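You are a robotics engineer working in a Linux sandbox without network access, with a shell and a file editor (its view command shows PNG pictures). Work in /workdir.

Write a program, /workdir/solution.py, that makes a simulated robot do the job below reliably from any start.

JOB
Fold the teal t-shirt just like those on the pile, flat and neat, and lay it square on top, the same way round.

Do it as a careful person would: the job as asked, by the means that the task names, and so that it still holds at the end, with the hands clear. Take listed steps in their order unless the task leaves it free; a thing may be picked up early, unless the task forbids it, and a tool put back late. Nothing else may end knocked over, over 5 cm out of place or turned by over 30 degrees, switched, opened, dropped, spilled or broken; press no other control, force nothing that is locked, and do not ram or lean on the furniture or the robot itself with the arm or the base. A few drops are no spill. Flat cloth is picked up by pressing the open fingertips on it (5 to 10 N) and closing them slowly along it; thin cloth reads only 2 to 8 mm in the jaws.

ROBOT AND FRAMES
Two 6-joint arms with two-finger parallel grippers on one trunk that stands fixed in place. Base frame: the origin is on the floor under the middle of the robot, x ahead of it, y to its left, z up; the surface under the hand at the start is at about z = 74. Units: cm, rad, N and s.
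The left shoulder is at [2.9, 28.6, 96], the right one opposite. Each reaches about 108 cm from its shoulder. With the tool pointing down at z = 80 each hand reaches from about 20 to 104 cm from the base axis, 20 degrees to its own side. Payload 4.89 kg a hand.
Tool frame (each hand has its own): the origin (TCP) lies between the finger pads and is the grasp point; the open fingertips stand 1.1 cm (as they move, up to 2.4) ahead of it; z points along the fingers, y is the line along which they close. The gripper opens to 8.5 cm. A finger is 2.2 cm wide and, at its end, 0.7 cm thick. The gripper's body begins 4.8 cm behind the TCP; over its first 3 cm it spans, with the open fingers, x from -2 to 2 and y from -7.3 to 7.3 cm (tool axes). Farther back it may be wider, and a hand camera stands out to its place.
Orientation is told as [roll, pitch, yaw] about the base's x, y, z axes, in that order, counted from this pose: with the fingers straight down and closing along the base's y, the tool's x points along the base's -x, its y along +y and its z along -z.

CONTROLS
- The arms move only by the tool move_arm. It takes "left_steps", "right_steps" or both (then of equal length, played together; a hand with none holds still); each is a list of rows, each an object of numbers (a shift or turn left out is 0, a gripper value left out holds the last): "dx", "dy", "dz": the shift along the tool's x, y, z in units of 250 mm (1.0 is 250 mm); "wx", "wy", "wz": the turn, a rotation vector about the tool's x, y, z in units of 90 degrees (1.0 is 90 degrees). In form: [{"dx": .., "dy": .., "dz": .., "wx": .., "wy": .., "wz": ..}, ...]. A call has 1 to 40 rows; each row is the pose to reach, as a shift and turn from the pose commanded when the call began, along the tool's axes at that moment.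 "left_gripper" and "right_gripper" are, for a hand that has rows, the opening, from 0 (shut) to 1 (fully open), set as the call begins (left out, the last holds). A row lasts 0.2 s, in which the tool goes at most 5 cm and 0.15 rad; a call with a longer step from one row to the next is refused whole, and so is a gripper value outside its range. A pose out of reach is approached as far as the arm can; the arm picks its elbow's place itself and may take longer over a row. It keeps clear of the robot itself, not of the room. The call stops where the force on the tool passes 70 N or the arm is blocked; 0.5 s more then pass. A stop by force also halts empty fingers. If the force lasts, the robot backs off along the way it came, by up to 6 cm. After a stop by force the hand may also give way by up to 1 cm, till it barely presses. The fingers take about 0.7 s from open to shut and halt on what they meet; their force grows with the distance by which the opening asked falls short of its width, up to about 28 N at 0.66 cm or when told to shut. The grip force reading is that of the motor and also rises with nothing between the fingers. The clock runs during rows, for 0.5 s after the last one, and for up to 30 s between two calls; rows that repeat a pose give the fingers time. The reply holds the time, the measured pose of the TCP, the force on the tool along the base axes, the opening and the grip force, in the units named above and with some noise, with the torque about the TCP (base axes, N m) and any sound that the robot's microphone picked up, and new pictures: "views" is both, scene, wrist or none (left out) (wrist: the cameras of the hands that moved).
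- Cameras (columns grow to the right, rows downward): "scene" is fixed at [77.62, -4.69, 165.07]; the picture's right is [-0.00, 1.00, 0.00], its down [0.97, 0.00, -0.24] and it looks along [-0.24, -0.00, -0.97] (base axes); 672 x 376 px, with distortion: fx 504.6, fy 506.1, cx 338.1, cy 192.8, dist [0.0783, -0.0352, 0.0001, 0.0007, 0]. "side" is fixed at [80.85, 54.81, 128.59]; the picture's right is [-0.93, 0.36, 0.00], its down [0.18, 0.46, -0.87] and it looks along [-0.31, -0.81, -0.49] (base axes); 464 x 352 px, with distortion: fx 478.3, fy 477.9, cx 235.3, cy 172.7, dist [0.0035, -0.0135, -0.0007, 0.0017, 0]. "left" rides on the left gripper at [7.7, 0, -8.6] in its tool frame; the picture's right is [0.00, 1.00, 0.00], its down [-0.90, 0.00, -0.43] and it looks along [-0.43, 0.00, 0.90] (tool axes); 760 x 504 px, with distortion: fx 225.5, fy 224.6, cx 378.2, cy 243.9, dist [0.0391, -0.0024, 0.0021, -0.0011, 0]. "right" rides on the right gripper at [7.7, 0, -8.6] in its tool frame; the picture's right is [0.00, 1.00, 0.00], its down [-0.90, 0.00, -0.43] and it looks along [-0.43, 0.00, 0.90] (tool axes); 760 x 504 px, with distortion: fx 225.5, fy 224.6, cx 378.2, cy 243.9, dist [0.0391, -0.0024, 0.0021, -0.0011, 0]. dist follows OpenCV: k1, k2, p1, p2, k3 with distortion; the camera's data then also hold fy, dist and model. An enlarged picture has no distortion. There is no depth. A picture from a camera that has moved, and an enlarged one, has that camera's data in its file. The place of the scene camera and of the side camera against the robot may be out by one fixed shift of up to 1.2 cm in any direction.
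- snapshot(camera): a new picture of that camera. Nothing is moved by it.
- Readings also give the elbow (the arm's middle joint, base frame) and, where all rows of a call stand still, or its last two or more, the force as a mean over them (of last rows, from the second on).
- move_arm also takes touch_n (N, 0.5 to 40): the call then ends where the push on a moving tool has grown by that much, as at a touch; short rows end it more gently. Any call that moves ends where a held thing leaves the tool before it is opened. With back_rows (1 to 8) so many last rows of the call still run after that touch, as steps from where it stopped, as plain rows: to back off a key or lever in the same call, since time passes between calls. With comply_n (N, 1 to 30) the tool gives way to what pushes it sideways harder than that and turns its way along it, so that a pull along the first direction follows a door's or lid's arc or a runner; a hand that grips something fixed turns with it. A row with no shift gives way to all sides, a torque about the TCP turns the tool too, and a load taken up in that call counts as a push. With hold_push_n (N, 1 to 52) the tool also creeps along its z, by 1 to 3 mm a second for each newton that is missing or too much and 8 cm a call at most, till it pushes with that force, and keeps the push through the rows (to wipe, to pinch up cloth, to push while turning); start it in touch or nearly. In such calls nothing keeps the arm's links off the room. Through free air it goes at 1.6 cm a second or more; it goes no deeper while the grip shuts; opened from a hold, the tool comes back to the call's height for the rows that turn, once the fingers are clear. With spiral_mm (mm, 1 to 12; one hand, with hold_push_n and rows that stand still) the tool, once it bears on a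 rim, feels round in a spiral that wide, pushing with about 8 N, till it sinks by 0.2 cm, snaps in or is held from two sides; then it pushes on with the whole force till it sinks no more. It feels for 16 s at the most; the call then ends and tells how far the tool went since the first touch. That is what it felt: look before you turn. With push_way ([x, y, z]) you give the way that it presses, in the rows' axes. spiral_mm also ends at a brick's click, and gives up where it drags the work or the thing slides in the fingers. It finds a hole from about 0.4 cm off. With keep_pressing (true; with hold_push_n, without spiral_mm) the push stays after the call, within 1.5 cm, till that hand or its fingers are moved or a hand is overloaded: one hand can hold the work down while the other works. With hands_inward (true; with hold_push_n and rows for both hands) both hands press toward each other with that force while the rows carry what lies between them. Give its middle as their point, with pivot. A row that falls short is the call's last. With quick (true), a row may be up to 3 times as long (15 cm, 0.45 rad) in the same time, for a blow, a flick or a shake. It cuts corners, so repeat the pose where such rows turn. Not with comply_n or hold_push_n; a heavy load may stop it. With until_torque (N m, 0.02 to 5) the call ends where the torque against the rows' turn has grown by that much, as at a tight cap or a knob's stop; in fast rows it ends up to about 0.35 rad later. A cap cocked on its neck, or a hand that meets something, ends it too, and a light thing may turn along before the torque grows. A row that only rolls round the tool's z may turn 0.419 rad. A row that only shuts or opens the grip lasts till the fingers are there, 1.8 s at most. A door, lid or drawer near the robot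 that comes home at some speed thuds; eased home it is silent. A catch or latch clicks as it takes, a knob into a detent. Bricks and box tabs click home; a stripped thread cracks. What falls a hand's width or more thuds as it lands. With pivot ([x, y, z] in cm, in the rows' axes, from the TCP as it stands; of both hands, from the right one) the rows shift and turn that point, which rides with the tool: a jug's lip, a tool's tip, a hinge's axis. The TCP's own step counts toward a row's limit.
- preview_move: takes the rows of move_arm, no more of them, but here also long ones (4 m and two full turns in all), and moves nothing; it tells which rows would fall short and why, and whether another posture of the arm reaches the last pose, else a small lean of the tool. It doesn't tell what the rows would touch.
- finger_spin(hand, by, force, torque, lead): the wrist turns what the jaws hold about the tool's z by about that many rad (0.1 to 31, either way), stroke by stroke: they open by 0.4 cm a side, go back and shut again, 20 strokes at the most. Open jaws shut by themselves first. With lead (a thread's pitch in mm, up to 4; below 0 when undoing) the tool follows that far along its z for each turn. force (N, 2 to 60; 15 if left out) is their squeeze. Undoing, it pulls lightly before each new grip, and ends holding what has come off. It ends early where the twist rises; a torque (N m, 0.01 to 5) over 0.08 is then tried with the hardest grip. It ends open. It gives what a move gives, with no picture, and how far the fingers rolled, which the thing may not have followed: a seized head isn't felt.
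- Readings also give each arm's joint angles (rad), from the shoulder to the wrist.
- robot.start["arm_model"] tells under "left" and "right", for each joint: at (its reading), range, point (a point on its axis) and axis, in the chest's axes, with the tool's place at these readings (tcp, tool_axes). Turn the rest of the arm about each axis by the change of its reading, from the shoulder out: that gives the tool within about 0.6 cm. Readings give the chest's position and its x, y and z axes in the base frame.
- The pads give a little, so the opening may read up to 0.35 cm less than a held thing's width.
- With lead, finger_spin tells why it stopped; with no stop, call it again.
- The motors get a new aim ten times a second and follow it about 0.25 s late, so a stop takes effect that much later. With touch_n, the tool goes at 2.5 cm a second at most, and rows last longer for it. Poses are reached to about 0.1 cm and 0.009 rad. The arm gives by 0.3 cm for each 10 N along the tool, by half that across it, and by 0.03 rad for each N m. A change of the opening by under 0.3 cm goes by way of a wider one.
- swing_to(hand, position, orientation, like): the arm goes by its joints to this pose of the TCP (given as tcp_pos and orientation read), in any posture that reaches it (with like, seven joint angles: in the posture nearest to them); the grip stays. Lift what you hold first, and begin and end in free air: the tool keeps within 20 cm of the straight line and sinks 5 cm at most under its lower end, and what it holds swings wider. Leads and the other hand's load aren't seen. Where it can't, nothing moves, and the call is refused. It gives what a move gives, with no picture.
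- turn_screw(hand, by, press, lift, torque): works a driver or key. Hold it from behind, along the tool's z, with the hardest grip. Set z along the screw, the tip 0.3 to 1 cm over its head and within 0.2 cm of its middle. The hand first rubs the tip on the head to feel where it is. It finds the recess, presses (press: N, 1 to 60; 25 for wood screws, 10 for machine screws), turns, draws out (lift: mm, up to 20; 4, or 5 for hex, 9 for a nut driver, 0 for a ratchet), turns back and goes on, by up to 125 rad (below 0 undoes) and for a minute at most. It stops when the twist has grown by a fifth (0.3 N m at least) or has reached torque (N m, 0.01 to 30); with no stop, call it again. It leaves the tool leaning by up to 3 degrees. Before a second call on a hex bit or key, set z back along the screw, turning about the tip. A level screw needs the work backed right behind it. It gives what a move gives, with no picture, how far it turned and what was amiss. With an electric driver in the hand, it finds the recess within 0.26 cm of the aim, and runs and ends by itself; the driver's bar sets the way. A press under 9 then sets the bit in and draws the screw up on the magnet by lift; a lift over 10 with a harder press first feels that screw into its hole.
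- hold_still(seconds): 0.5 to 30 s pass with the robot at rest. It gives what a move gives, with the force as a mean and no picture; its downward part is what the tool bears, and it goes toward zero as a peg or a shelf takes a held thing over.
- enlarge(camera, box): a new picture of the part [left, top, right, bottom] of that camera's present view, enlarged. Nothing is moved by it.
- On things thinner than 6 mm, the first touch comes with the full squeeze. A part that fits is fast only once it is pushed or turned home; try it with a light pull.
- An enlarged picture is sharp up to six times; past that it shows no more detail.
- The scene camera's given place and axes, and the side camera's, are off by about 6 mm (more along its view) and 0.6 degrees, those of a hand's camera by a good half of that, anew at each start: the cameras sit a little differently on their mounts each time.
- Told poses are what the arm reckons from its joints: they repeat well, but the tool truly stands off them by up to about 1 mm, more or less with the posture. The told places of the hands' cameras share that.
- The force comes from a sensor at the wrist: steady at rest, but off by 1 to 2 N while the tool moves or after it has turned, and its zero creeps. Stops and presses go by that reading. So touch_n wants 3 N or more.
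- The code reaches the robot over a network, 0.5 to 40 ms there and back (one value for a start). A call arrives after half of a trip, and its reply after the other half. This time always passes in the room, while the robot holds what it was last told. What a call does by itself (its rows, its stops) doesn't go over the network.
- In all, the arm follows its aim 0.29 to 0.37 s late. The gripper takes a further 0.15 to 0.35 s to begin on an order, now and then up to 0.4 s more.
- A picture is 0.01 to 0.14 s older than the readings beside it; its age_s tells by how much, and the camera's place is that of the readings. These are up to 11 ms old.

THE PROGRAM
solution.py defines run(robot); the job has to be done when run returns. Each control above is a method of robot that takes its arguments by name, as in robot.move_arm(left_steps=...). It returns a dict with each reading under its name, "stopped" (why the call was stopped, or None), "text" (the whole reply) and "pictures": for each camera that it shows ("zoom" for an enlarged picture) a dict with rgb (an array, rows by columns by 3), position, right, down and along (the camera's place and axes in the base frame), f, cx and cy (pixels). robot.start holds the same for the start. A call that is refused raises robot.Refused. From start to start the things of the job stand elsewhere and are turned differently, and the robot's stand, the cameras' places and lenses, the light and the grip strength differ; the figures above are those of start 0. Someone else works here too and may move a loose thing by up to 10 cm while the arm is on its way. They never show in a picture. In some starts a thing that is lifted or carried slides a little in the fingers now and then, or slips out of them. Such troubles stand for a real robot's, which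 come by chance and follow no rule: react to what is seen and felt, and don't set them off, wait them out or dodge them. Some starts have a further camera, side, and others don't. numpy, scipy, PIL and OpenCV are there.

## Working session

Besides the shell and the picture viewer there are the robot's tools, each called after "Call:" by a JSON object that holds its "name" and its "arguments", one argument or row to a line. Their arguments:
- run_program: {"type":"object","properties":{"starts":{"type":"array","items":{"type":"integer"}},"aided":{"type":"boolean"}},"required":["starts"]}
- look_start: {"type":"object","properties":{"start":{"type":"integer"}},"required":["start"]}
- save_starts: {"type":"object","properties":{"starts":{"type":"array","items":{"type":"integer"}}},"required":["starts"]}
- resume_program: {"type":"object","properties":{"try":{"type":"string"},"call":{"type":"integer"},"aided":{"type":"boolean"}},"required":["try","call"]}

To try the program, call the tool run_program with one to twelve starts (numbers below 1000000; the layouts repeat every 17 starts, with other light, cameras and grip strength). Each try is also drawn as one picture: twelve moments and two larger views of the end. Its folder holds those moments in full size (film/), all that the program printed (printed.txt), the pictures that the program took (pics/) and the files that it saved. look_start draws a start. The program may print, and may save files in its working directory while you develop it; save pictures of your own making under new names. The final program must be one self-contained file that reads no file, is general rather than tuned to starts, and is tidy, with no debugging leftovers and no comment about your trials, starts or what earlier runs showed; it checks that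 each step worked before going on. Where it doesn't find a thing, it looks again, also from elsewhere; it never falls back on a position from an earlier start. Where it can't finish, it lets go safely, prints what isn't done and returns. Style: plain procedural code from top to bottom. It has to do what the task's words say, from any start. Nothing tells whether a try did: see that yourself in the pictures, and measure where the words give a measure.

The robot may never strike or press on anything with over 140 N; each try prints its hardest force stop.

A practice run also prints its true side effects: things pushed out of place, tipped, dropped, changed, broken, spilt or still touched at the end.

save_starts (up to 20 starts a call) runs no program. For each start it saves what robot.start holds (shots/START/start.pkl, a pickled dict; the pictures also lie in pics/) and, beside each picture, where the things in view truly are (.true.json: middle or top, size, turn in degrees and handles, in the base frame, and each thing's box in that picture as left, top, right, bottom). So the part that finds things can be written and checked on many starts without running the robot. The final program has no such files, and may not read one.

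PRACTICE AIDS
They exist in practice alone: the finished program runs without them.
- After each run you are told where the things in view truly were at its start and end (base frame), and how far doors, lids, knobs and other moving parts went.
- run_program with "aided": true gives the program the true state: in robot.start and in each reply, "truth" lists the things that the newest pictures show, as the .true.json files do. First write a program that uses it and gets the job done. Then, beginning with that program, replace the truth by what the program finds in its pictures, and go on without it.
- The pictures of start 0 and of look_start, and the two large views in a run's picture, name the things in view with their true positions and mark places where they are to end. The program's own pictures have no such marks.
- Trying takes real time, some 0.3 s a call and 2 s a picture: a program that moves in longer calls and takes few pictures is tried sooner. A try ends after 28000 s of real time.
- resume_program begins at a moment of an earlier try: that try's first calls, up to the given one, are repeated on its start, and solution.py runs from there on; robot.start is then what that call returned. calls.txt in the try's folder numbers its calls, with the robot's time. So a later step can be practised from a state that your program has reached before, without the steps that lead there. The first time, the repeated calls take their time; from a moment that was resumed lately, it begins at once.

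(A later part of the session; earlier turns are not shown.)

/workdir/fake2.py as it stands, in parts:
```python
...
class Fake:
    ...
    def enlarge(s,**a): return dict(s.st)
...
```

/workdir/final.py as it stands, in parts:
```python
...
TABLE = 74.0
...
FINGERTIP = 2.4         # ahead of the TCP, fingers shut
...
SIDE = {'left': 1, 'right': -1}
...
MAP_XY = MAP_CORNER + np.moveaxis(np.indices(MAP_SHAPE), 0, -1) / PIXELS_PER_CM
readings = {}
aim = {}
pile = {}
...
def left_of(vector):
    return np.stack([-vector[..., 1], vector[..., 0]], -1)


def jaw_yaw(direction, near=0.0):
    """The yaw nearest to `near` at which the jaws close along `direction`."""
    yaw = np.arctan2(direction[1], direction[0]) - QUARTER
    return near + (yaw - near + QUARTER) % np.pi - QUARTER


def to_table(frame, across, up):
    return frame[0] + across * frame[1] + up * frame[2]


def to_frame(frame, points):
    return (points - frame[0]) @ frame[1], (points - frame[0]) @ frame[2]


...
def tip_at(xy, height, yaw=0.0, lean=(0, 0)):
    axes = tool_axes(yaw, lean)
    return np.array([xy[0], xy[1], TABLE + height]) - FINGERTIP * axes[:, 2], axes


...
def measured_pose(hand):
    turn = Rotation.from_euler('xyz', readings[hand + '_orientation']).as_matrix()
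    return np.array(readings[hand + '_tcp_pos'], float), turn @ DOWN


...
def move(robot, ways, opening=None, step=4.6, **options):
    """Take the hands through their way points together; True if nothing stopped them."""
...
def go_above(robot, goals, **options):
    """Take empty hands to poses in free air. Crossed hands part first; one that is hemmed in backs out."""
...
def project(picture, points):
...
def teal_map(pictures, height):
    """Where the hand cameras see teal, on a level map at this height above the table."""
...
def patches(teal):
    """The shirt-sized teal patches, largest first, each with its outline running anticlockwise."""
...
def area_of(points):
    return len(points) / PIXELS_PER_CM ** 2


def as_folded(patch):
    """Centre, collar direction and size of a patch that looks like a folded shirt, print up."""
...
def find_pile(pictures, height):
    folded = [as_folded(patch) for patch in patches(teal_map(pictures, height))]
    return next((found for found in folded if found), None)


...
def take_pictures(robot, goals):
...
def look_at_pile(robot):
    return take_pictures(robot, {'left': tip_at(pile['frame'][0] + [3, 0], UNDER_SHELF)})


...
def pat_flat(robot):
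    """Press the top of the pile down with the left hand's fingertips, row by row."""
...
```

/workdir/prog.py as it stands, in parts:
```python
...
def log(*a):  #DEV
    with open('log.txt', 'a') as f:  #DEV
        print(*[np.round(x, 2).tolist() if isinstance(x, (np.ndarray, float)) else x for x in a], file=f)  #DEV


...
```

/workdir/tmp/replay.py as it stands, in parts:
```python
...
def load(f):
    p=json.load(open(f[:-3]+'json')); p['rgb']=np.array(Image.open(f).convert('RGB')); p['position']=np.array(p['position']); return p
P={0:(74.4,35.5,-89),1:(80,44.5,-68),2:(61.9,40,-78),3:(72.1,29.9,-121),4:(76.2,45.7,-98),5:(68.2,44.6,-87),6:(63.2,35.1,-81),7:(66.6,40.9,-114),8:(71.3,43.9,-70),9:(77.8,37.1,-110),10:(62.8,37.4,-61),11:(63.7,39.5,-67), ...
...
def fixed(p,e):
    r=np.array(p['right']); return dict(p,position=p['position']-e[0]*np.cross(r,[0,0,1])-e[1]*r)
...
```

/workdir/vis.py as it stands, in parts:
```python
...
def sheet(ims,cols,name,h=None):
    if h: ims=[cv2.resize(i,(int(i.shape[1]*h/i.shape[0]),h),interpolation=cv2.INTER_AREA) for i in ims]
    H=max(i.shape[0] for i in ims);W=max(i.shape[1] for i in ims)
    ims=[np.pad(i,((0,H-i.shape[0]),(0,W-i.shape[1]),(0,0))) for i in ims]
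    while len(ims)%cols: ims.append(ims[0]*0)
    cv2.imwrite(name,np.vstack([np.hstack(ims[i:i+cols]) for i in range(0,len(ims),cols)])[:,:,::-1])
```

```bash
cd /workdir && cat > tmp/skew.py <<'EOF'
import sys,re,ast,glob,numpy as np
out=[]
for run in sys.argv[1:]:
  for d in sorted(glob.glob(f'runs/{run}_start*'),key=lambda s:int(s.split('start')[1])):
    L=open(d+'/log.txt').read().split('\n'); tp=None; hang=None
    for i,l in enumerate(L):
        if l.startswith('LOOK'):
            m=re.match(r'LOOK ([\d.]+) (\[.*\]) (\[\(.*\)\]|\[\])$',l)
            if not m: continue
            sh=ast.literal_eval(m.group(2)); ps=ast.literal_eval(m.group(3))
            top=[p for p in ps if p[0][2]>76.5 and p[0][2]<78]
            if top: tp=top[0]
            if sh: T=sh[0]
        if l.startswith('PILE') and 'MOVED' not in l: tp0=tp
        if l.startswith('packet'): ip=i; Tp=T
        if l.startswith('HANG'): hang=l; ih=i
        if l.startswith('END') and hang:
            a=np.radians(tp0[1]+90); u=np.array([np.cos(a),np.sin(a)]); e=np.array([-u[1],u[0]]); c=np.array(tp0[0][:2])
            neck=np.array(T[2][:2])-c
            mv=[[ast.literal_eval(x) for x in re.findall(r"\('[lr]', \[.*?\], \[.*?\], \S+, \S+\)",k)] for k in L[ip:i] if k.startswith('t=')]
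            sl,cl,li,ca,la=mv[2],mv[3],mv[4],mv[5],mv[6]
            print(run,d.split('start')[1].rjust(3),'neck_ac %5.2f'%(neck@e),'| slide F',sl[0][2],sl[1][2],'| open',*['%.2f/%.2f'%(k[0][3],k[1][3]) for k in (cl,li,ca,la)],'| F',cl[0][4],cl[1][4],'| Fy',ca[0][2][1],ca[1][2][1])
            out.append((neck@e,cl[0][3]-cl[1][3],li[0][3]-li[1][3],ca[0][3]-ca[1][3],sl[0][2][2]-sl[1][2][2]))
            hang=None
print(np.corrcoef(np.array(out).T)[0].round(2))
EOF
python3 tmp/skew.py 025 026 029
```

```text
025  51 neck_ac  1.24 | slide F [0.0, 0.7, 3.1] [1.9, 0.7, 0.5] | open 0.88/0.77 0.80/0.66 0.77/0.63 0.80/0.63 | F 32.8 33.2 | Fy -4.4 6.3
025  52 neck_ac  0.48 | slide F [1.9, -5.3, 1.1] [1.9, -4.7, 1.7] | open 0.81/0.93 0.78/0.81 0.71/0.78 0.71/0.78 | F 21.9 22.0 | Fy -2.4 6.2
025  53 neck_ac -0.67 | slide F [-5.8, 0.1, -1.4] [2.5, 0.0, -1.9] | open 0.77/0.79 0.67/0.72 0.67/0.67 0.67/0.72 | F 42.2 43.1 | Fy 0.9 1.3
025  55 neck_ac  0.11 | slide F [5.5, -4.3, 0.9] [-3.2, -2.8, -0.2] | open 0.76/0.81 0.73/0.73 0.67/0.67 0.67/0.67 | F 39.8 28.7 | Fy -5.2 1.0
025  56 neck_ac  2.41 | slide F [-4.7, 0.3, 1.5] [0.7, -4.0, 3.1] | open 0.89/0.89 0.79/0.79 0.79/0.73 0.82/0.76 | F 21.3 25.0 | Fy -3.3 -4.5
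025  57 neck_ac -0.25 | slide F [1.8, -2.6, 0.3] [3.3, 4.4, -2.8] | open 0.87/0.87 0.76/0.81 0.73/0.76 0.76/0.81 | F 21.4 26.2 | Fy -8.9 8.6
025  61 neck_ac  0.06 | slide F [-0.2, -1.2, 0.2] [0.7, -0.5, 1.0] | open 0.84/0.96 0.76/0.84 0.76/0.80 0.80/0.80 | F 23.8 23.4 | Fy -2.5 1.0
025  62 neck_ac  2.29 | slide F [-1.1, -2.9, -0.9] [-3.5, 2.2, 1.5] | open 0.91/0.76 0.84/0.68 0.80/0.65 0.87/0.68 | F 25.5 19.6 | Fy -0.6 13.7
025  63 neck_ac  1.79 | slide F [-5.6, 0.7, 4.2] [0.7, 5.4, -3.2] | open 0.76/0.82 0.73/0.76 0.69/0.73 0.69/0.76 | F 35.2 34.8 | Fy -1.8 10.1
025  64 neck_ac  0.49 | slide F [4.8, -1.9, -1.7] [4.9, -2.5, 1.9] | open 0.80/0.84 0.76/0.76 0.71/0.71 0.76/0.76 | F 32.4 27.6 | Fy -5.6 0.0
025  65 neck_ac  2.90 | slide F [-0.1, -0.8, -1.3] [3.0, 0.0, -0.8] | open 0.93/0.72 0.84/0.63 0.75/0.63 0.81/0.63 | F 35.7 21.0 | Fy -7.1 9.1
025  67 neck_ac -0.12 | slide F [-3.1, -3.0, -0.8] [3.1, 2.0, -2.9] | open 0.76/0.85 0.72/0.76 0.68/0.72 0.68/0.72 | F 26.2 17.5 | Fy -3.0 5.1
026  68 neck_ac -0.00 | slide F [1.9, -0.5, 0.1] [1.1, 0.6, 3.2] | open 0.76/0.73 0.73/0.64 0.73/0.59 0.73/0.59 | F 28.1 41.2 | Fy -1.9 5.3
026  69 neck_ac  0.62 | slide F [5.8, 0.6, -2.0] [0.9, 1.8, 2.3] | open 0.79/0.76 0.72/0.68 0.72/0.65 0.72/0.65 | F 30.0 29.0 | Fy -0.1 3.9
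026  70 neck_ac  1.33 | slide F [-3.9, -2.6, 5.2] [-3.2, -1.6, -0.3] | open 0.93/0.81 0.84/0.72 0.81/0.67 0.81/0.67 | F 20.2 23.2 | Fy -2.4 -3.4
026  71 neck_ac  1.21 | slide F [1.7, -2.3, 0.8] [-1.3, -1.7, 2.5] | open 0.80/0.80 0.72/0.72 0.72/0.68 0.72/0.68 | F 34.1 35.1 | Fy -1.9 3.3
026  73 neck_ac  0.87 | slide F [0.0, -1.1, -2.3] [0.9, -0.4, 0.8] | open 0.87/0.92 0.81/0.81 0.76/0.76 0.76/0.81 | F 22.6 20.4 | Fy -3.5 2.1
026  74 neck_ac  0.18 | slide F [2.4, 4.9, 3.1] [-3.2, -1.7, 2.6] | open 0.76/0.86 0.68/0.79 0.65/0.76 0.65/0.76 | F 34.4 26.8 | Fy -6.5 2.2
026  75 neck_ac  2.38 | slide F [3.5, -0.4, -1.4] [-1.3, 0.0, 2.5] | open 0.82/0.70 0.70/0.62 0.70/0.62 0.70/0.62 | F 29.9 29.7 | Fy -1.3 -0.5
026  77 neck_ac  0.99 | slide F [-3.1, 1.5, 0.0] [0.2, 2.9, 1.1] | open 0.79/0.82 0.73/0.76 0.69/0.73 0.73/0.73 | F 36.6 21.1 | Fy -2.7 10.0
026  80 neck_ac -0.69 | slide F [1.8, -2.0, 1.3] [-4.1, 1.8, -0.3] | open 0.80/0.88 0.77/0.84 0.73/0.80 0.73/0.80 | F 28.6 36.0 | Fy -2.9 0.3
026  81 neck_ac  0.68 | slide F [1.3, 0.0, -1.9] [-2.5, 1.1, -3.1] | open 0.84/0.88 0.72/0.80 0.68/0.76 0.72/0.76 | F 24.7 24.4 | Fy -4.3 5.8
026  82 neck_ac  0.70 | slide F [-0.8, -1.1, -4.8] [-0.6, -3.5, -1.0] | open 0.80/0.80 0.76/0.72 0.72/0.68 0.76/0.68 | F 12.4 24.4 | Fy -11.2 4.6
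026  83 neck_ac -0.09 | slide F [-3.7, -8.7, -1.8] [-0.5, 0.9, -2.7] | open 0.68/0.81 0.64/0.72 0.64/0.72 0.64/0.72 | F 42.3 26.8 | Fy -2.4 4.3
029 119 neck_ac -0.08 | slide F [3.9, 1.6, -0.2] [-0.2, 1.7, 0.3] | open 0.85/0.89 0.78/0.78 0.78/0.70 0.81/0.70 | F 20.8 16.8 | Fy -1.0 3.2
029 120 neck_ac  0.48 | slide F [1.1, 3.5, -4.2] [-0.2, 1.5, 3.2] | open 0.76/0.84 0.72/0.76 0.68/0.72 0.68/0.76 | F 37.5 28.4 | Fy 0.3 6.4
029 122 neck_ac  0.33 | slide F [4.7, 2.4, 6.2] [-0.9, -0.8, -1.8] | open 0.92/0.84 0.79/0.77 0.77/0.77 0.79/0.77 | F 29.2 29.4 | Fy -4.0 5.3
029 123 neck_ac  0.54 | slide F [-1.5, -4.4, 4.4] [-0.9, -1.2, 2.2] | open 0.81/0.81 0.75/0.72 0.72/0.69 0.72/0.69 | F 36.3 28.3 | Fy -2.3 10.1
029 126 neck_ac -1.26 | slide F [4.3, 0.3, 2.3] [-0.7, 0.8, 0.9] | open 0.90/0.90 0.80/0.80 0.77/0.77 0.77/0.77 | F 19.9 26.7 | Fy -1.7 0.1
029 127 neck_ac  0.42 | slide F [-1.9, -4.5, -3.3] [0.4, -3.6, -2.2] | open 0.84/0.80 0.71/0.67 0.67/0.67 0.71/0.67 | F 25.9 17.1 | Fy -5.7 -0.2
029 129 neck_ac -0.28 | slide F [-1.9, 0.4, -2.2] [-0.7, -0.5, 1.1] | open 0.78/0.84 0.71/0.71 0.71/0.68 0.71/0.71 | F 31.9 33.2 | Fy -1.3 -5.3
029 130 neck_ac  0.67 | slide F [1.1, 3.5, -4.2] [0.5, -0.4, -1.5] | open 0.84/0.84 0.77/0.77 0.77/0.72 0.77/0.77 | F 24.0 28.1 | Fy -3.1 3.9
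029 131 neck_ac  0.57 | slide F [-4.9, 1.3, 3.1] [0.7, -0.9, -0.8] | open 0.70/0.81 0.63/0.70 0.63/0.67 0.63/0.67 | F 37.8 33.1 | Fy -3.8 7.1
029 133 neck_ac  0.30 | slide F [3.8, 3.6, -6.1] [1.0, 0.6, 0.8] | open 0.79/0.92 0.76/0.79 0.72/0.72 0.76/0.76 | F 26.8 27.1 | Fy -4.3 4.2
029 134 neck_ac  0.86 | slide F [1.5, 3.8, 4.3] [0.1, -0.1, -0.5] | open 0.84/0.88 0.76/0.76 0.71/0.71 0.71/0.71 | F 26.6 27.4 | Fy -2.5 3.3
029 135 neck_ac  0.40 | slide F [-3.1, 0.7, 0.5] [1.3, -0.3, -1.0] | open 0.80/0.84 0.76/0.72 0.72/0.72 0.76/0.72 | F 17.9 22.0 | Fy -2.8 5.9
[ 1.    0.59  0.59  0.48 -0.06]
```

```bash
cd /workdir && cat > tmp/printfit.py <<'EOF'
import sys,glob,json,re,ast,numpy as np,cv2
sys.path.insert(0,'/workdir'); sys.path.insert(0,'/workdir/tmp'); import final as F, replay as R
def truth(run,d,s):
    if run=='031':
        p,n=json.load(open('/workdir/tmp/end_031.json'))[str(s)]; return p,n
    tp=None
    for l in open(d+'/log.txt'):
        m=re.match(r'LOOK ([\d.]+) (\[.*\]) (\[\(.*\)\]|\[\])$',l.strip())
        if m:
            sh=ast.literal_eval(m.group(2)); top=[p for p in ast.literal_eval(m.group(3)) if 76.5<p[0][2]<78]
            if top: tp=top[0]
            if sh: T=sh[0]
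        if l.startswith('END'): res=[*tp[0][:2],tp[1]],T[2]
    return res
def the_print(p,h):
    q=[x for x in F.patches(F.teal_map([p],h)) if F.as_folded(x)][0]
    return q['print'],F.as_folded(q)
def angle(P,up):
    z=(P-P.mean(0))@up+1j*((P-P.mean(0))@F.left_of(up))
    return np.angle(-(z**2).sum())/2, np.angle((z**3).sum())/3, abs((z**2).sum())/(abs(z)**2).sum(), abs((z**3).sum())/(abs(z)**3).sum()
rows=[]
for run in sys.argv[1:]:
  for d in sorted(glob.glob(f'/workdir/runs/{run}_start*')):
    s=int(d.split('start')[1]); c=R.cal(d)
    fl=[f for f in sorted(glob.glob(d+'/pics/*_left.png')) if not glob.glob(f.replace('left','right'))]
    first,last=(R.fixed(R.load(f),c['left'][0]) for f in (fl[0],fl[-1]))
    (px,py,yaw),neck=truth(run,d,s); a=np.radians(yaw+90); up=np.array([np.cos(a),np.sin(a)]); ac=F.left_of(up)
    a0=np.radians(R.P[s%17][2]+90); up0=np.array([np.cos(a0),np.sin(a0)])
    P0,f0=the_print(first,4.1); P1,f1=the_print(last,6.1)
    o0=P0.mean(0)-R.P[s%17][:2]; o1=P1.mean(0)-[px,py]; n=np.array(neck[:2])-[px,py]
    A0,A1=angle(P0,up0),angle(P1,up)
    rows.append([n@ac,n@up,o1@ac-o0@F.left_of(up0),o1@up-o0@up0,A1[0]-A0[0],A1[1]-A0[1]])
    print(run,s,np.round(rows[-1],2),'pile print',np.round([o0@F.left_of(up0),o0@up0,*A0],2),F.area_of(P0),F.area_of(P1))
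A=np.array(rows)
for y,cols in ((0,[2]),(0,[2,4]),(0,[2,5]),(0,[2,4,5]),(1,[3])):
    X=np.c_[A[:,cols],np.ones(len(A))]; b=np.linalg.lstsq(X,A[:,y],rcond=None)[0]; print(y,cols,b.round(2),A[:,y].std().round(2),'->',(A[:,y]-X@b).std().round(2))
EOF
python3 tmp/printfit.py 029 031
```

```text
029 119 [-0.08 10.4   0.77  1.59 -0.05 -0.09] pile print [-0.27 -4.73 -0.23 -0.03  0.18  0.55] 81.5 82.375
029 120 [ 0.29 10.82  0.43  1.69 -0.14 -0.03] pile print [-0.24 -4.75 -0.24 -0.03  0.17  0.57] 81.1875 80.5625
029 122 [0.25 9.54 0.48 0.54 0.05 0.03] pile print [ 0.12 -4.94 -0.17 -0.02  0.17  0.55] 84.3125 84.4375
029 123 [ 0.56 10.89  0.51  1.81 -0.2  -0.03] pile print [-0.31 -4.82 -0.18 -0.02  0.18  0.56] 82.9375 83.375
029 126 [-0.97  9.28 -0.37  0.35 -0.09 -0.06] pile print [-0.51 -5.09 -0.23 -0.02  0.15  0.55] 85.8125 87.625
029 127 [ 0.63 11.12  0.45  2.04  0.05 -0.03] pile print [ 0.   -4.88 -0.18 -0.02  0.18  0.56] 85.0625 88.8125
029 129 [-0.19  9.84  0.96  0.49  0.23  0.  ] pile print [ 0.07 -4.94 -0.22 -0.03  0.17  0.55] 84.8125 87.4375
029 130 [ 0.67 10.71  0.9   1.43  0.18  0.03] pile print [-0.03 -4.93 -0.18 -0.02  0.16  0.57] 82.625 84.3125
029 131 [ 5.700e-01  1.147e+01  6.600e-01  2.130e+00  1.600e-01 -1.000e-02] pile print [-0.25 -4.58 -0.25 -0.02  0.17  0.57] 84.6875 85.5625
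029 133 [ 0.3  10.3   0.61  1.45  0.12 -0.05] pile print [-0.15 -4.64 -0.17 -0.02  0.18  0.56] 81.0625 82.9375
029 134 [ 0.86 10.61  0.18  1.66 -0.18 -0.03] pile print [ 0.01 -4.67 -0.2  -0.03  0.17  0.57] 79.5 79.375
029 135 [ 0.29 11.27  0.38  2.17  0.08 -0.03] pile print [-0.2  -5.   -0.21 -0.02  0.17  0.57] 83.3125 83.1875
031 136 [ 2.8  11.75  1.47  2.77  0.39  0.08] pile print [-0.31 -4.8  -0.16 -0.01  0.18  0.56] 84.875 78.4375
031 137 [-0.29 10.79  0.2   1.5   0.13 -0.03] pile print [-0.09 -4.89 -0.2  -0.03  0.17  0.58] 83.8125 84.6875
031 138 [1.260e+00 1.141e+01 1.100e+00 2.810e+00 2.200e-01 1.000e-02] pile print [-0.21 -4.83 -0.22 -0.04  0.16  0.56] 86.75 85.5
031 139 [-0.11 10.68  0.46  1.68 -0.09 -0.04] pile print [-0.08 -4.56 -0.27 -0.02  0.16  0.56] 79.8125 80.5
031 140 [-2.1  11.48 -1.01  2.28 -0.23 -0.07] pile print [-0.17 -4.7  -0.19 -0.01  0.19  0.57] 77.0625 76.125
031 141 [1.030e+00 1.087e+01 3.300e-01 1.980e+00 2.000e-02 1.000e-02] pile print [-0.15 -4.87 -0.22 -0.02  0.18  0.57] 82.4375 84.0625
031 142 [-1.77 10.55 -0.65  1.58  0.2  -0.08] pile print [-0.06 -4.96 -0.23 -0.03  0.17  0.56] 81.0 83.0625
031 143 [ 0.22 11.07  0.62  2.01  0.22 -0.02] pile print [ 0.22 -4.85 -0.25 -0.02  0.17  0.57] 80.4375 81.1875
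031 144 [-1.31 10.8  -0.28  1.76  0.17 -0.11] pile print [-0.03 -5.03 -0.19 -0.03  0.16  0.55] 80.5625 82.3125
031 145 [ 1.53 10.94  1.22  1.79  0.15  0.02] pile print [-0.14 -4.74 -0.19 -0.01  0.16  0.56] 84.5625 85.25
031 146 [ 0.12 10.93  0.99  1.41 -0.07 -0.05] pile print [-0.03 -5.   -0.17 -0.03  0.17  0.56] 77.6875 80.4375
031 147 [ 0.41 11.58  0.8   2.16 -0.08 -0.02] pile print [ 0.07 -4.63 -0.21 -0.02  0.16  0.55] 83.25 86.6875
0 [2] [ 1.51 -0.5 ] 1.02 -> 0.54
0 [2, 4] [ 1.53 -0.12 -0.5 ] 1.02 -> 0.54
0 [2, 5] [9.900e-01 1.076e+01 1.000e-02] 1.02 -> 0.43
0 [2, 4, 5] [ 1.03 -0.76 11.7   0.05] 1.02 -> 0.41
1 [3] [0.94 9.18] 0.6 -> 0.2
```

```bash
cd /workdir && tail -16 runs/031_start140/calls.txt | tr '\n' ';'; echo; tail -12 runs/031_start142/calls.txt | tr '\n' ';'; echo; cat > exp.py <<'EOF'


def state(tag):
    T = {t['name'] + str(t['centre'][2] > 76.5): t for t in readings['truth']}
    s, p = T['teal t-shirtTrue'], T.get('folded teal t-shirtTrue')
    if p:
        a = np.radians(p['yaw'] + 90)
        up = np.array([np.cos(a), np.sin(a)])
        pile.update(frame=(np.array(p['centre'][:2]), left_of(up), up), height=4.1)
    f = lambda P: np.round(np.array(to_frame(pile['frame'], np.array(P)[..., :2])).T, 1).tolist()
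    print(tag, 'pile', p and (p['centre'], p['yaw']), 'neck', f(s['neck']), s['neck'][2], 'rect', f(s['corners']), 'own', f(s['own_corners']), 'top', s['top_z'])
    return np.array(f(s['neck']))


def run(robot):
    import json
    X = json.load(open('/workdir/tmp/exp.json'))
    readings.update(robot.start)
    for hand in SIDE:
        aim[hand] = measured_pose(hand)
    take_pictures(robot, {'left': aim['left']})
    neck = state('before')
    robot.enlarge(camera='left', box=[230, 30, 530, 300])
    for k in range(X['n']):
        frame, top = pile['frame'], pile['height']
        turn = np.arctan2(neck[0], 21)
        here = to_table(frame, neck[0], neck[1] - X['in'])
        there = to_table(frame, -X['over'] * np.sign(neck[0]), max(neck[1], 10.4) - X['in'])
        yaw = jaw_yaw(frame[1])
        go_above(robot, {'left': tip_at(here, top + 12, yaw + turn)})
        move(robot, {'left': [tip_at(here, top + 2.5, yaw + turn)]}, X['open'])
        move(robot, {'left': [tip_at(here, top - 2, yaw + turn)]}, step=0.3, touch_n=3)
        level = readings['left_tcp_pos'][2] - FINGERTIP - TABLE
        print('level', level, readings['left_contact_force'])
        move(robot, {'left': [tip_at(there, level, yaw)]}, step=0.4, **X['opt'])
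        print('wiped', readings['left_tcp_pos'], readings['left_contact_force'], readings['stopped'])
        look_at_pile(robot)
        neck = state('after')
        robot.enlarge(camera='left', box=[230, 30, 530, 300])
        if abs(neck[0]) < 0.6:
            break
    pat_flat(robot)
    look_at_pile(robot)
    state('patted')
    robot.enlarge(camera='left', box=[230, 30, 530, 300])
EOF
echo '{"n":2,"in":2.2,"over":0.2,"open":8.5,"opt":{"hold_push_n":4}}' > tmp/exp.json; cat final.py exp.py > solution.py
```

```text
76 208.2 s move_arm;77 208.2 s preview_move;78 211.7 s move_arm;79 213.3 s move_arm;80 215.0 s move_arm;81 219.2 s move_arm;82 222.4 s move_arm;83 224.3 s move_arm;84 232.9 s move_arm;85 237.8 s move_arm;86 239.8 s move_arm;87 241.3 s move_arm;88 244.7 s move_arm;89 245.9 s move_arm;90 248.4 s move_arm;91 250.9 s move_arm;
64 183.7 s move_arm;65 183.7 s preview_move;66 187.1 s move_arm;67 188.4 s move_arm;68 190.1 s move_arm;69 193.7 s move_arm;70 197.2 s move_arm;71 199.1 s move_arm;72 207.8 s move_arm;73 212.6 s move_arm;74 214.9 s move_arm;75 216.8 s move_arm;
```

Call:
{"name": "resume_program", "arguments": {
  "try": "031_start136",
  "call": 70,
  "aided": true
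}}

```text
start 136: the program ran to its end; ended at 236 s after 13 calls; force stops 0; side effects: none; picture: runs/032_start136/film.png
truly, at the start (base frame, cm): teal t-shirt middle [74.3, -4.2, 76.2], its own corners (two of the hem, then the upper outer ends) [[79.4, -3.5, 74.5], [77.6, -4.4, 74.2], [70.5, 1.5, 74.1], [82.7, -12.0, 74.1]], the middle of its top edge [69.5, -8.6, 74.2], 23% lying open; shirt basket middle [75.5, -49.2, 77.0], turned -93.0 degrees; folded teal t-shirt middle [74.4, 35.5, 77.1], turned -89.0 degrees; folded teal t-shirt middle [75.4, 35.9, 75.0], turned -91.0 degrees
truly, at the end (base frame, cm): teal t-shirt middle [73.5, 35.2, 79.2], its own corners (two of the hem, then the upper outer ends) [[81.1, 42.7, 78.6], [80.2, 29.4, 78.7], [81.1, 32.2, 78.3], [75.6, 33.7, 79.0]], the middle of its top edge [86.2, 36.1, 78.3], 32% lying open; folded teal t-shirt middle [74.4, 35.5, 77.1], turned -89.0 degrees; folded teal t-shirt middle [75.4, 35.9, 75.0], turned -91.0 degrees; shirt basket middle [75.5, -49.2, 77.0], turned -93.0 degrees
before pile ([74.4, 35.5, 77.1], -89.0) neck [2.8, 11.8] 78.1 rect [[8.6, -11.0], [-9.3, -10.3], [-7.1, 12.2], [11.3, 9.0]] own [[7.3, 6.6], [-5.9, 5.7], [-2.4, 7.0], [-1.2, 1.4]] top 81.3
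level 3.1699999999999875 [-0.8, 0.3, 1.4]
wiped [84.05, 35.51, 79.49] [-0.2, 2.2, 4.1] None
after pile ([74.4, 35.5, 77.1], -89.0) neck [0.3, 11.8] 78.3 rect [[8.9, -10.6], [-9.3, -10.4], [-9.5, 11.2], [9.1, 10.3]] own [[7.1, 6.8], [-6.2, 5.6], [-3.4, 6.6], [-1.7, 1.4]] top 81.3
patted pile ([74.4, 35.5, 77.1], -89.0) neck [0.4, 11.8] 78.3 rect [[8.9, -10.7], [-9.3, -10.7], [-9.5, 11.3], [9.3, 10.3]] own [[7.1, 6.8], [-6.2, 5.7], [-3.4, 6.6], [-1.8, 1.2]] top 81.1
```

```bash
cd /workdir; ls runs | tail -3
```

```text
031_start146
031_start147
032_start136
```

```bash
cd /workdir && cat > tmp/z.py <<'EOF'
import sys,glob,cv2
sys.path.insert(0,'/workdir'); import vis
ims=[cv2.imread(f)[::-1,::-1,::-1] for d in sys.argv[1:] for f in sorted(glob.glob(f'/workdir/runs/{d}/pics/*zoom.png'))]
vis.sheet(ims,min(4,len(ims)),'/workdir/tmp/a.png',420)
EOF
python3 tmp/z.py 032_start136
```

```text
(no output)
```

View /workdir/tmp/a.png

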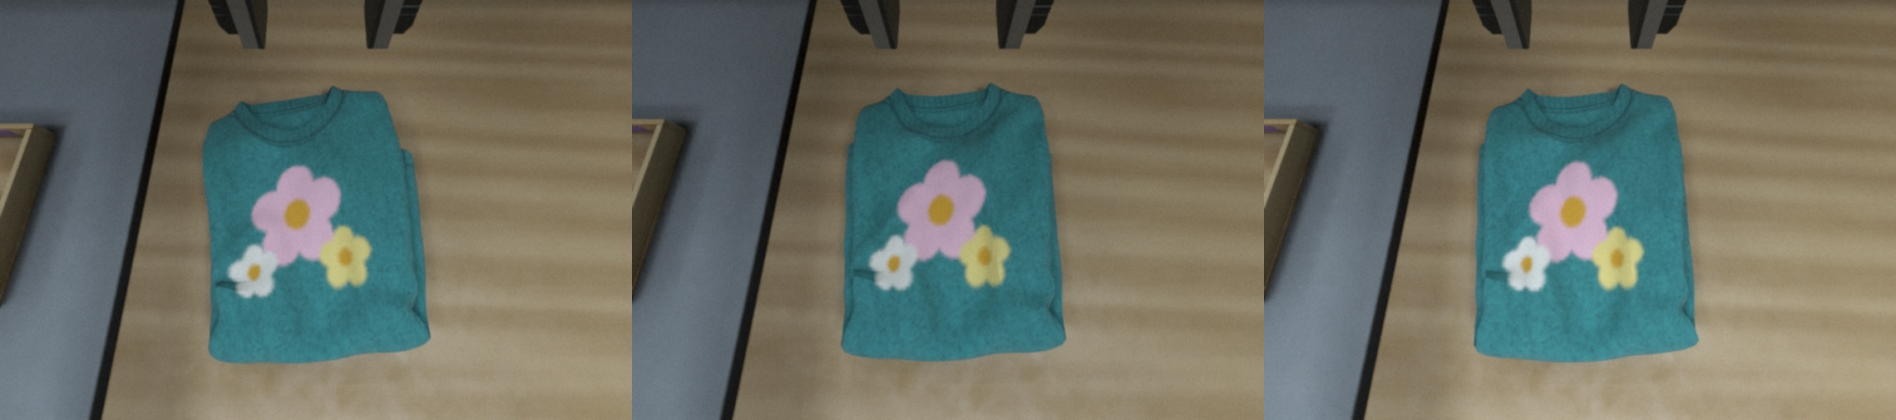

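```bash
cd /workdir && cat > tmp/printfit2.py <<'EOF'
import sys,glob,json,re,ast,numpy as np,cv2,pickle,os
sys.path.insert(0,'/workdir'); sys.path.insert(0,'/workdir/tmp'); import final as F, replay as R
from scipy import ndimage
src=open('/workdir/tmp/printfit.py').read(); exec(src[src.index('def truth'):src.index('def the_print')])
data=[]
for run in sys.argv[1:]:
  for d in sorted(glob.glob(f'/workdir/runs/{run}_start*')):
    s=int(d.split('start')[1]); c=R.cal(d) if run>='029' else {'left':[np.zeros(2)]}
    fl=[f for f in sorted(glob.glob(d+'/pics/*_left.png')) if not glob.glob(f.replace('left','right'))]
    ps=[R.fixed(R.load(f),c['left'][0]) for f in fl]
    ps=[p for p in ps if F.find_pile([p],4.1) and np.linalg.norm(F.find_pile([p],4.1)['frame'][0]-p['position'][:2])<9]
    first,last=ps[0],ps[-1]
    (px,py,yaw),neck=truth(run,d,s)
    t=[F.teal_map([first],4.1),F.teal_map([last],6.1)]
    fr=[F.find_pile([first],2.05)['frame'],F.find_pile([last],5.1)['frame']]
    data.append((run,s,t,fr,(px,py,yaw),neck))
pickle.dump(data,open('/workdir/tmp/printfit.pkl','wb'))
EOF
python3 tmp/printfit2.py 025 026 029 031; cat > tmp/printfit3.py <<'EOF'
import sys,pickle,numpy as np,cv2
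sys.path.insert(0,'/workdir'); sys.path.insert(0,'/workdir/tmp'); import final as F, replay as R
from scipy import ndimage
data=pickle.load(open('/workdir/tmp/printfit.pkl','rb'))
def mask(teal,kind):
    q=[x for x in F.patches(teal) if F.as_folded(x)][0]
    def m(P):
        z=np.zeros(F.MAP_SHAPE,bool); i=np.round((P-F.MAP_CORNER)*4).astype(int); z[i[:,0],i[:,1]]=1; return z
    core=m(q['print'])
    if kind==0: return core
    if kind==1: return ndimage.binary_dilation(core,iterations=4,mask=teal==0)
    if kind==2: return ndimage.binary_opening(m(q['holes']),iterations=1)
for kind in (0,1,2):
    rows=[]
    for run,s,t,fr,(px,py,yaw),neck in data:
        a=np.radians(yaw+90); up=np.array([np.cos(a),np.sin(a)]); ac=F.left_of(up)
        a0=np.radians(R.P[s%17][2]+90); up0=np.array([np.cos(a0),np.sin(a0)])
        M0,M1=mask(t[0],kind),mask(t[1],kind); P0,P1=F.MAP_XY[M0],F.MAP_XY[M1]
        Z=lambda P,u:(P-P.mean(0))@u+1j*((P-P.mean(0))@F.left_of(u))
        z0,z1=Z(P0,up0),Z(P1,up)
        o0=P0.mean(0)-R.P[s%17][:2]; o1=P1.mean(0)-[px,py]; n=np.array(neck[:2])-[px,py]
        G=ndimage.gaussian_filter(M1.astype(float),1); best=[]
        angs=np.arange(-0.3,0.3,0.005)
        for th in angs:
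            w=z0*np.exp(1j*th); Q=P1.mean(0)+w.real[:,None]*up+w.imag[:,None]*ac
            best.append(ndimage.map_coordinates(G,((Q-F.MAP_CORNER)*4).T,order=1).sum())
        rows.append([n@ac,n@up,o1@ac-o0@F.left_of(up0),o1@up-o0@up0,np.angle((z1**3).sum()/(z0**3).sum())/3,angs[np.argmax(best)],np.angle((z1**3).sum())/3,np.angle((z0**3).sum())/3,o0@F.left_of(up0),o0@up0])
    A=np.array(rows); print('kind',kind,'pile print: angle %.3f±%.3f ac %.2f±%.2f up %.2f±%.2f'%(A[:,7].mean(),A[:,7].std(),A[:,8].mean(),A[:,8].std(),A[:,9].mean(),A[:,9].std()))
    for y,cols in ((0,[2,4]),(0,[2,5]),(0,[2,6]),(1,[3])):
        X=np.c_[A[:,cols],np.ones(len(A))]; b=np.linalg.lstsq(X,A[:,y],rcond=None)[0]; r=A[:,y]-X@b; print('  ',y,cols,b.round(2),A[:,y].std().round(2),'->',r.std().round(2),'max',abs(r).max().round(2))
EOF
python3 tmp/printfit3.py
```

```text
kind 0 pile print: angle -0.022±0.009 ac -0.07±0.23 up -4.90±0.24
   0 [2, 4] [ 0.9 14.   0.2] 1.07 -> 0.41 max 1.32
   0 [2, 5] [ 0.82 15.2   0.15] 1.07 -> 0.36 max 1.2
   0 [2, 6] [ 0.97 12.32  0.42] 1.07 -> 0.44 max 1.17
   1 [3] [0.74 9.39] 0.93 -> 0.37 max 1.62
kind 1 pile print: angle -0.018±0.007 ac -0.07±0.22 up -5.00±0.24
   0 [2, 4] [ 0.91 14.29  0.24] 1.07 -> 0.42 max 1.33
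   0 [2, 5] [ 0.79 15.44  0.17] 1.07 -> 0.33 max 1.18
   0 [2, 6] [ 0.93 13.79  0.47] 1.07 -> 0.42 max 1.19
   1 [3] [0.74 9.39] 0.93 -> 0.38 max 1.65
kind 2 pile print: angle -0.015±0.008 ac nan±nan up nan±nan
 ** On entry to DLASCL parameter number  4 had an illegal value
 ** On entry to DLASCL parameter number  4 had an illegal value/workdir/tmp/printfit3.py:19: RuntimeWarning: Mean of empty slice.
  Z=lambda P,u:(P-P.mean(0))@u+1j*((P-P.mean(0))@F.left_of(u))
numpy/_core/_methods.py:136: RuntimeWarning: invalid value encountered in divide
  ret = um.true_divide(
/workdir/tmp/printfit3.py:21: RuntimeWarning: Mean of empty slice.
  o0=P0.mean(0)-R.P[s%17][:2]; o1=P1.mean(0)-[px,py]; n=np.array(neck[:2])-[px,py]
/workdir/tmp/printfit3.py:27: RuntimeWarning: divide by zero encountered in scalar divide
  rows.append([n@ac,n@up,o1@ac-o0@F.left_of(up0),o1@up-o0@up0,np.angle((z1**3).sum()/(z0**3).sum())/3,angs[np.argmax(best)],np.angle((z1**3).sum())/3,np.angle((z0**3).sum())/3,o0@F.left_of(up0),o0@up0])
Traceback (most recent call last):
  File "/workdir/tmp/printfit3.py", line 30, in <module>
    X=np.c_[A[:,cols],np.ones(len(A))]; b=np.linalg.lstsq(X,A[:,y],rcond=None)[0]; r=A[:,y]-X@b; print('  ',y,cols,b.round(2),A[:,y].std().round(2),'->',r.std().round(2),'max',abs(r).max().round(2))
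                                          ~~~~~~~~~~~~~~~^^^^^^^^^^^^^^^^^^^^^
numpy.linalg.LinAlgError: SVD did not converge in Linear Least Squares
```

```bash
cd /workdir && python3 - <<'EOF'
import json,glob
for n in (0,3):
    f=sorted(glob.glob(f'shots/{n}/**/*scene.true.json',recursive=True))[0]; print(f); print(json.dumps(json.load(open(f)))[:1800])
EOF
cat > tmp/pilesize.py <<'EOF'
import sys,glob,json,numpy as np,cv2
sys.path.insert(0,'/workdir'); sys.path.insert(0,'/workdir/tmp'); import final as F, replay as R
from PIL import Image
tiles=[]
for s in (136,141,143,138):
    d=f'/workdir/runs/031_start{s}'; c=R.cal(d)
    fl=[f for f in sorted(glob.glob(d+'/pics/*_left.png')) if not glob.glob(f.replace('left','right'))]
    pile=R.P[s%17]; a=np.radians(pile[2]+90); up=np.array([np.cos(a),np.sin(a)]); ac=F.left_of(up)
    for f,z in ((fl[0],77.4),(fl[-1],79.0)):
        p=R.fixed(R.load(f),c['left'][0])
        K=14; v,u=np.mgrid[0:32*K,0:28*K]; A=-(u/K-14); U=-(v/K-16)
        P=np.array(pile[:2])+A[...,None]*ac+U[...,None]*up
        r=cv2.remap(p['rgb'],*F.project(p,np.dstack([P,np.full(A.shape,z)])),cv2.INTER_CUBIC)
        cv2.rectangle(r,(int((14-9.45)*K),int((16-11.45)*K)),(int((14+9.45)*K),int((16+11.45)*K)),(255,0,0),1)
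        tiles.append(r)
Image.fromarray(np.vstack([np.hstack(tiles[0::2]),np.hstack(tiles[1::2])])).save('/workdir/tmp/a.png')
EOF
python3 tmp/pilesize.py
```

```text
shots/0/pics/000_scene.true.json
{"time_s": 0.0, "things": [{"name": "teal t-shirt", "centre": [74.3, -4.2, 76.2], "corners": [[66.2, 1.7, 75.0], [73.6, -15.6, 76.0], [84.8, -11.3, 75.5], [82.5, 3.5, 74.2]], "top_z": 81.0, "own_corners": [[79.4, -3.5, 74.5], [77.6, -4.4, 74.2], [70.5, 1.5, 74.1], [82.7, -12.0, 74.1]], "lies_open": 0.23, "neck": [69.5, -8.6, 74.2], "box": [270, 233, 399, 361]}, {"name": "shirt basket", "centre": [75.5, -49.2, 77.0], "size": [27.0, 27.0, 6.0], "yaw": -93.0, "tilt": 0, "foot_top_z": [74.0, 80.0], "box": [-13, 215, 166, 391]}, {"name": "folded teal t-shirt", "centre": [74.4, 35.5, 77.1], "size": [18.9, 22.9, 2.1], "yaw": -89.0, "tilt": 0, "foot_top_z": [76.1, 78.2], "box": [515, 229, 641, 367]}, {"name": "folded teal t-shirt", "centre": [75.4, 35.9, 75.0], "size": [18.9, 22.9, 2.1], "yaw": -91.0, "tilt": 0, "foot_top_z": [73.8, 76.2], "box": [520, 294, 635, 369]}]}
shots/3/pics/000_scene.true.json
{"time_s": 0.0, "things": [{"name": "teal t-shirt", "centre": [69.3, -4.2, 76.2], "corners": [[61.2, 1.7, 75.0], [68.6, -15.6, 76.0], [79.8, -11.3, 75.5], [77.5, 3.5, 74.2]], "top_z": 81.0, "own_corners": [[74.4, -3.5, 74.5], [72.6, -4.4, 74.2], [65.5, 1.5, 74.1], [77.7, -12.0, 74.1]], "lies_open": 0.23, "neck": [64.5, -8.6, 74.2], "box": [240, 146, 354, 262]}, {"name": "shirt basket", "centre": [77.4, -48.0, 77.0], "size": [27.0, 27.0, 6.0], "yaw": -110.0, "tilt": 0, "foot_top_z": [74.0, 80.0], "box": [395, 9, 567, 149]}, {"name": "folded teal t-shirt", "centre": [72.1, 29.9, 77.1], "size": [18.9, 22.9, 2.1], "yaw": -121.0, "tilt": 0, "foot_top_z": [76.1, 78.2], "box": [126, 281, 156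, 351]}, {"name": "folded teal t-shirt", "centre": [73.0, 30.2, 75.0], "size": [18.9, 22.9, 2.1], "yaw": -124.0, "tilt": 0, "foot_top_z": [73.8, 76.2]}]}
```

View /workdir/tmp/a.png

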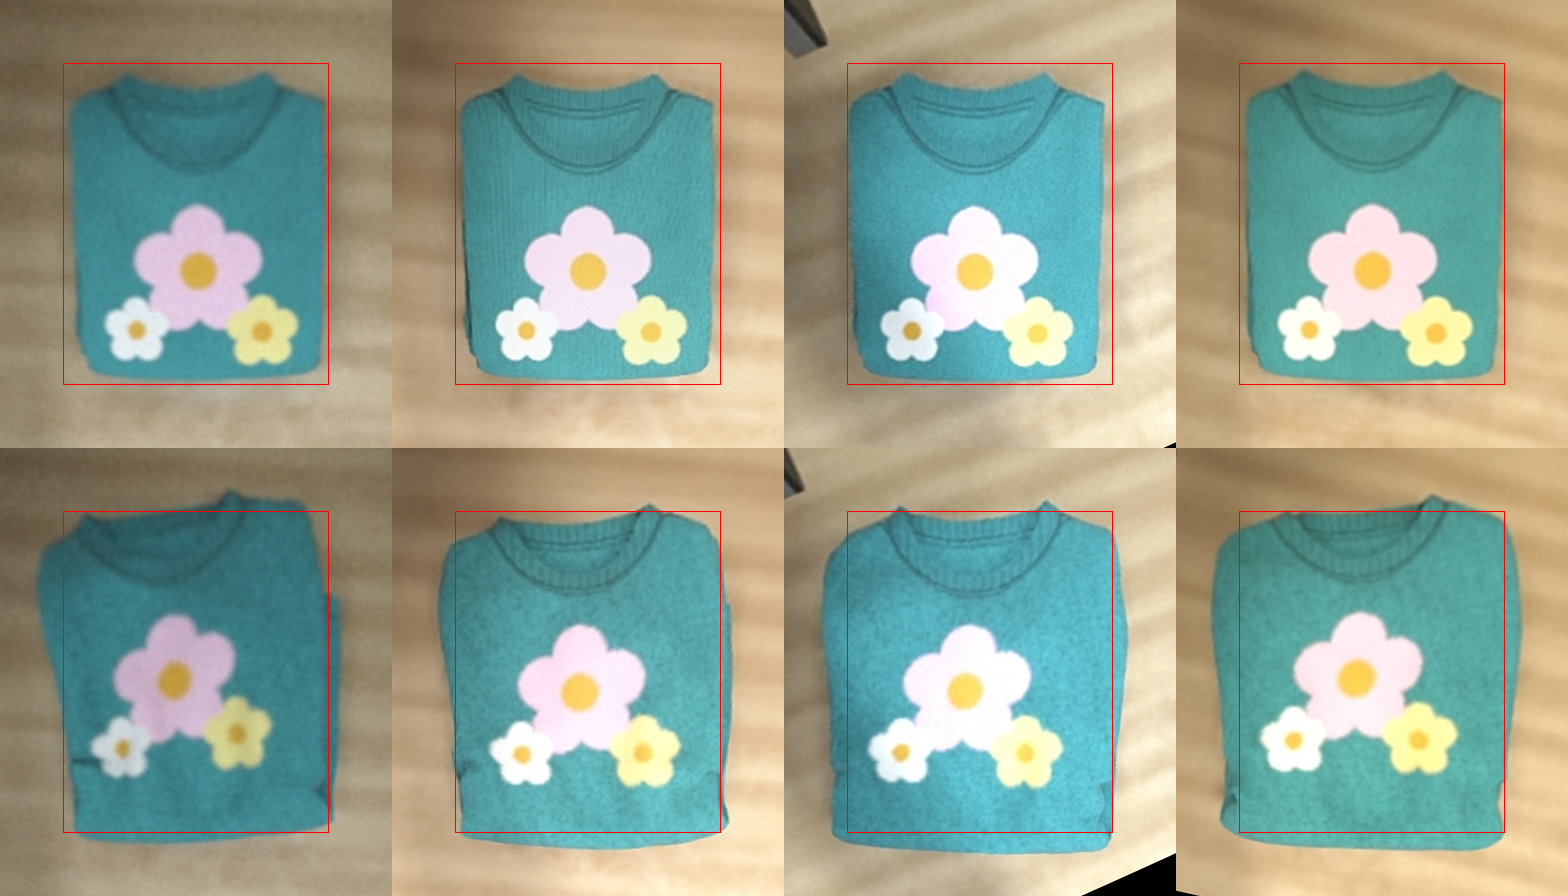

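```bash
cd /workdir && for s in 119 120 122 123 126 127 129 130 131 133 134 135; do echo $s $(grep -h "^END" runs/029_start$s/log.txt | tr '\n' ' '); done; grep -h "^END" runs/025_start*/log.txt | awk 'NR%2==0'; grep -n "def lies_square" -A16 final.py; grep -n "def as_folded" -A16 final.py
```

```text
119 END [1.0, 0.98] 0.22 2.15 1.09 0.0 END [1.0, 0.99] 0.23 1.89 1.06 0.0
120 END [3.04, 1.96] 0.25 2.51 1.05 0.07 END [3.06, 1.9] 0.22 2.2 1.04 0.08
122 END [1.33, 0.23] 0.3 1.66 1.07 0.02 END [1.38, 0.64] 0.12 1.75 1.05 0.01
123 END [0.97, 1.88] 0.8 2.62 1.08 0.05 END [0.97, 2.09] 0.75 2.52 1.05 0.07
126 END [1.54, 0.87] -0.32 1.54 1.07 -0.04 END [1.54, 1.07] -0.31 1.44 1.07 -0.04
127 END [2.55, 2.44] -0.07 3.05 1.09 -0.01 END [2.55, 2.31] -0.13 2.88 1.09 0.02
129 END [1.86, 0.95] 0.93 1.13 1.1 -0.05 END [1.85, 1.03] 1.0 1.16 1.09 -0.04
130 END [2.37, 2.08] 0.68 2.2 1.07 0.03 END [2.38, 2.1] 0.58 2.18 1.06 0.02
131 END [1.52, 2.09] 0.32 2.65 1.07 -0.0 END [1.56, 2.03] 0.46 2.63 1.06 0.02
133 END [1.81, 0.62] 0.23 1.97 1.09 0.03 END [1.5, 1.0] 0.14 2.0 1.09 0.0
134 END [1.76, 1.26] -0.35 2.48 1.06 0.04 END [1.79, 1.36] -0.27 2.3 1.05 0.05
135 END [1.57, 1.74] 0.21 2.63 1.07 0.03 END [1.64, 1.79] 0.25 2.5 1.07 0.02
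END [1.31, 0.63] [0.58, 1.58] [0.12, -1.41] 0.07
END [0.86, 1.0] [0.03, 1.48] [0.95, -0.77] 0.11
END [2.0, 0.67] [0.53, 0.15] [-1.0, -2.25] -0.04
END [2.15, 1.2] [0.08, 1.73] [0.07, -1.49] 0.02
END [2.17, 1.3] [0.23, 1.6] [0.44, -2.75] 0.06
END [2.11, 2.0] [1.63, 2.02] [0.83, -1.71] 0.07
END [1.57, 1.11] [-0.52, 1.85] [-0.18, -0.99] 0.04
END [1.73, 1.22] [-0.01, 1.65] [0.27, -1.53] 0.02
END [1.66, 2.33] [1.04, 2.04] [0.69, -1.24] 0.05
END [1.48, 1.22] [0.06, 1.4] [0.55, -1.7] 0.03
END [2.22, 0.62] [0.52, 1.18] [-0.27, -2.54] -0.02
END [2.5, 0.96] [0.47, 1.49] [0.79, -1.34] 0.04
END [2.93, 1.69] [0.82, 2.31] [-0.02, -2.21] 0.04
914:def lies_square(robot):
915-    """Whether the pile still has the outline of one folded shirt, with a new print whole and in place on top."""
916-    found = find_pile(look_at_pile(robot), pile['height'] + 1)
917-    if found is None:
918-        return False
919-    growth = found['width'] - pile['width'], found['length'] - pile['length']
920-    return (max(growth) < 3.2 and found['frame'][2] @ pile['frame'][2] > 0.97
921-            and abs(to_frame(found['frame'], found['flowers'])[0]) < 2
922-            and 0.5 < found['print tip'] - pile['print tip'] < 4.5 and found['print area'] > 0.85 * pile['print area'])
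923-
924-
925-def push_pile_back(robot):
926-    if pile.get('slid', 0) < -2.5:
927-        slide_pile(robot, 0.7 - pile['slid'])
928-
929-
930-def stack(robot, frame):
289:def as_folded(patch):
290-    """Centre, collar direction and size of a patch that looks like a folded shirt, print up."""
291-    corners = cv2.boxPoints(cv2.minAreaRect(patch['outline'].astype(np.float32))).astype(float)
292-    across, up = sorted((corners[1] - corners[0], corners[2] - corners[1]), key=np.linalg.norm)
293-    width, length = np.linalg.norm(across), np.linalg.norm(up)
294-    hull_area = cv2.contourArea(cv2.convexHull(patch['outline'].astype(np.float32)))
295-    oblong = 14 < width < 26 and 19 < length < 31 and hull_area > 0.85 * width * length
296-    if not (oblong and area_of(patch['print']) > 45):
297-        return None
298-    centre = corners.mean(0)
299-    flowers = patch['print'].mean(0)
300-    up = unit(up * np.sign(up @ (centre - flowers)))
301-    return {'frame': (centre, left_of(up), up), 'width': width, 'length': length, 'flowers': flowers,
302-            'print tip': ((patch['print'] - centre) @ up).max(), 'print area': area_of(patch['print'])}
303-
304-
305-def find_pile(pictures, height):
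```

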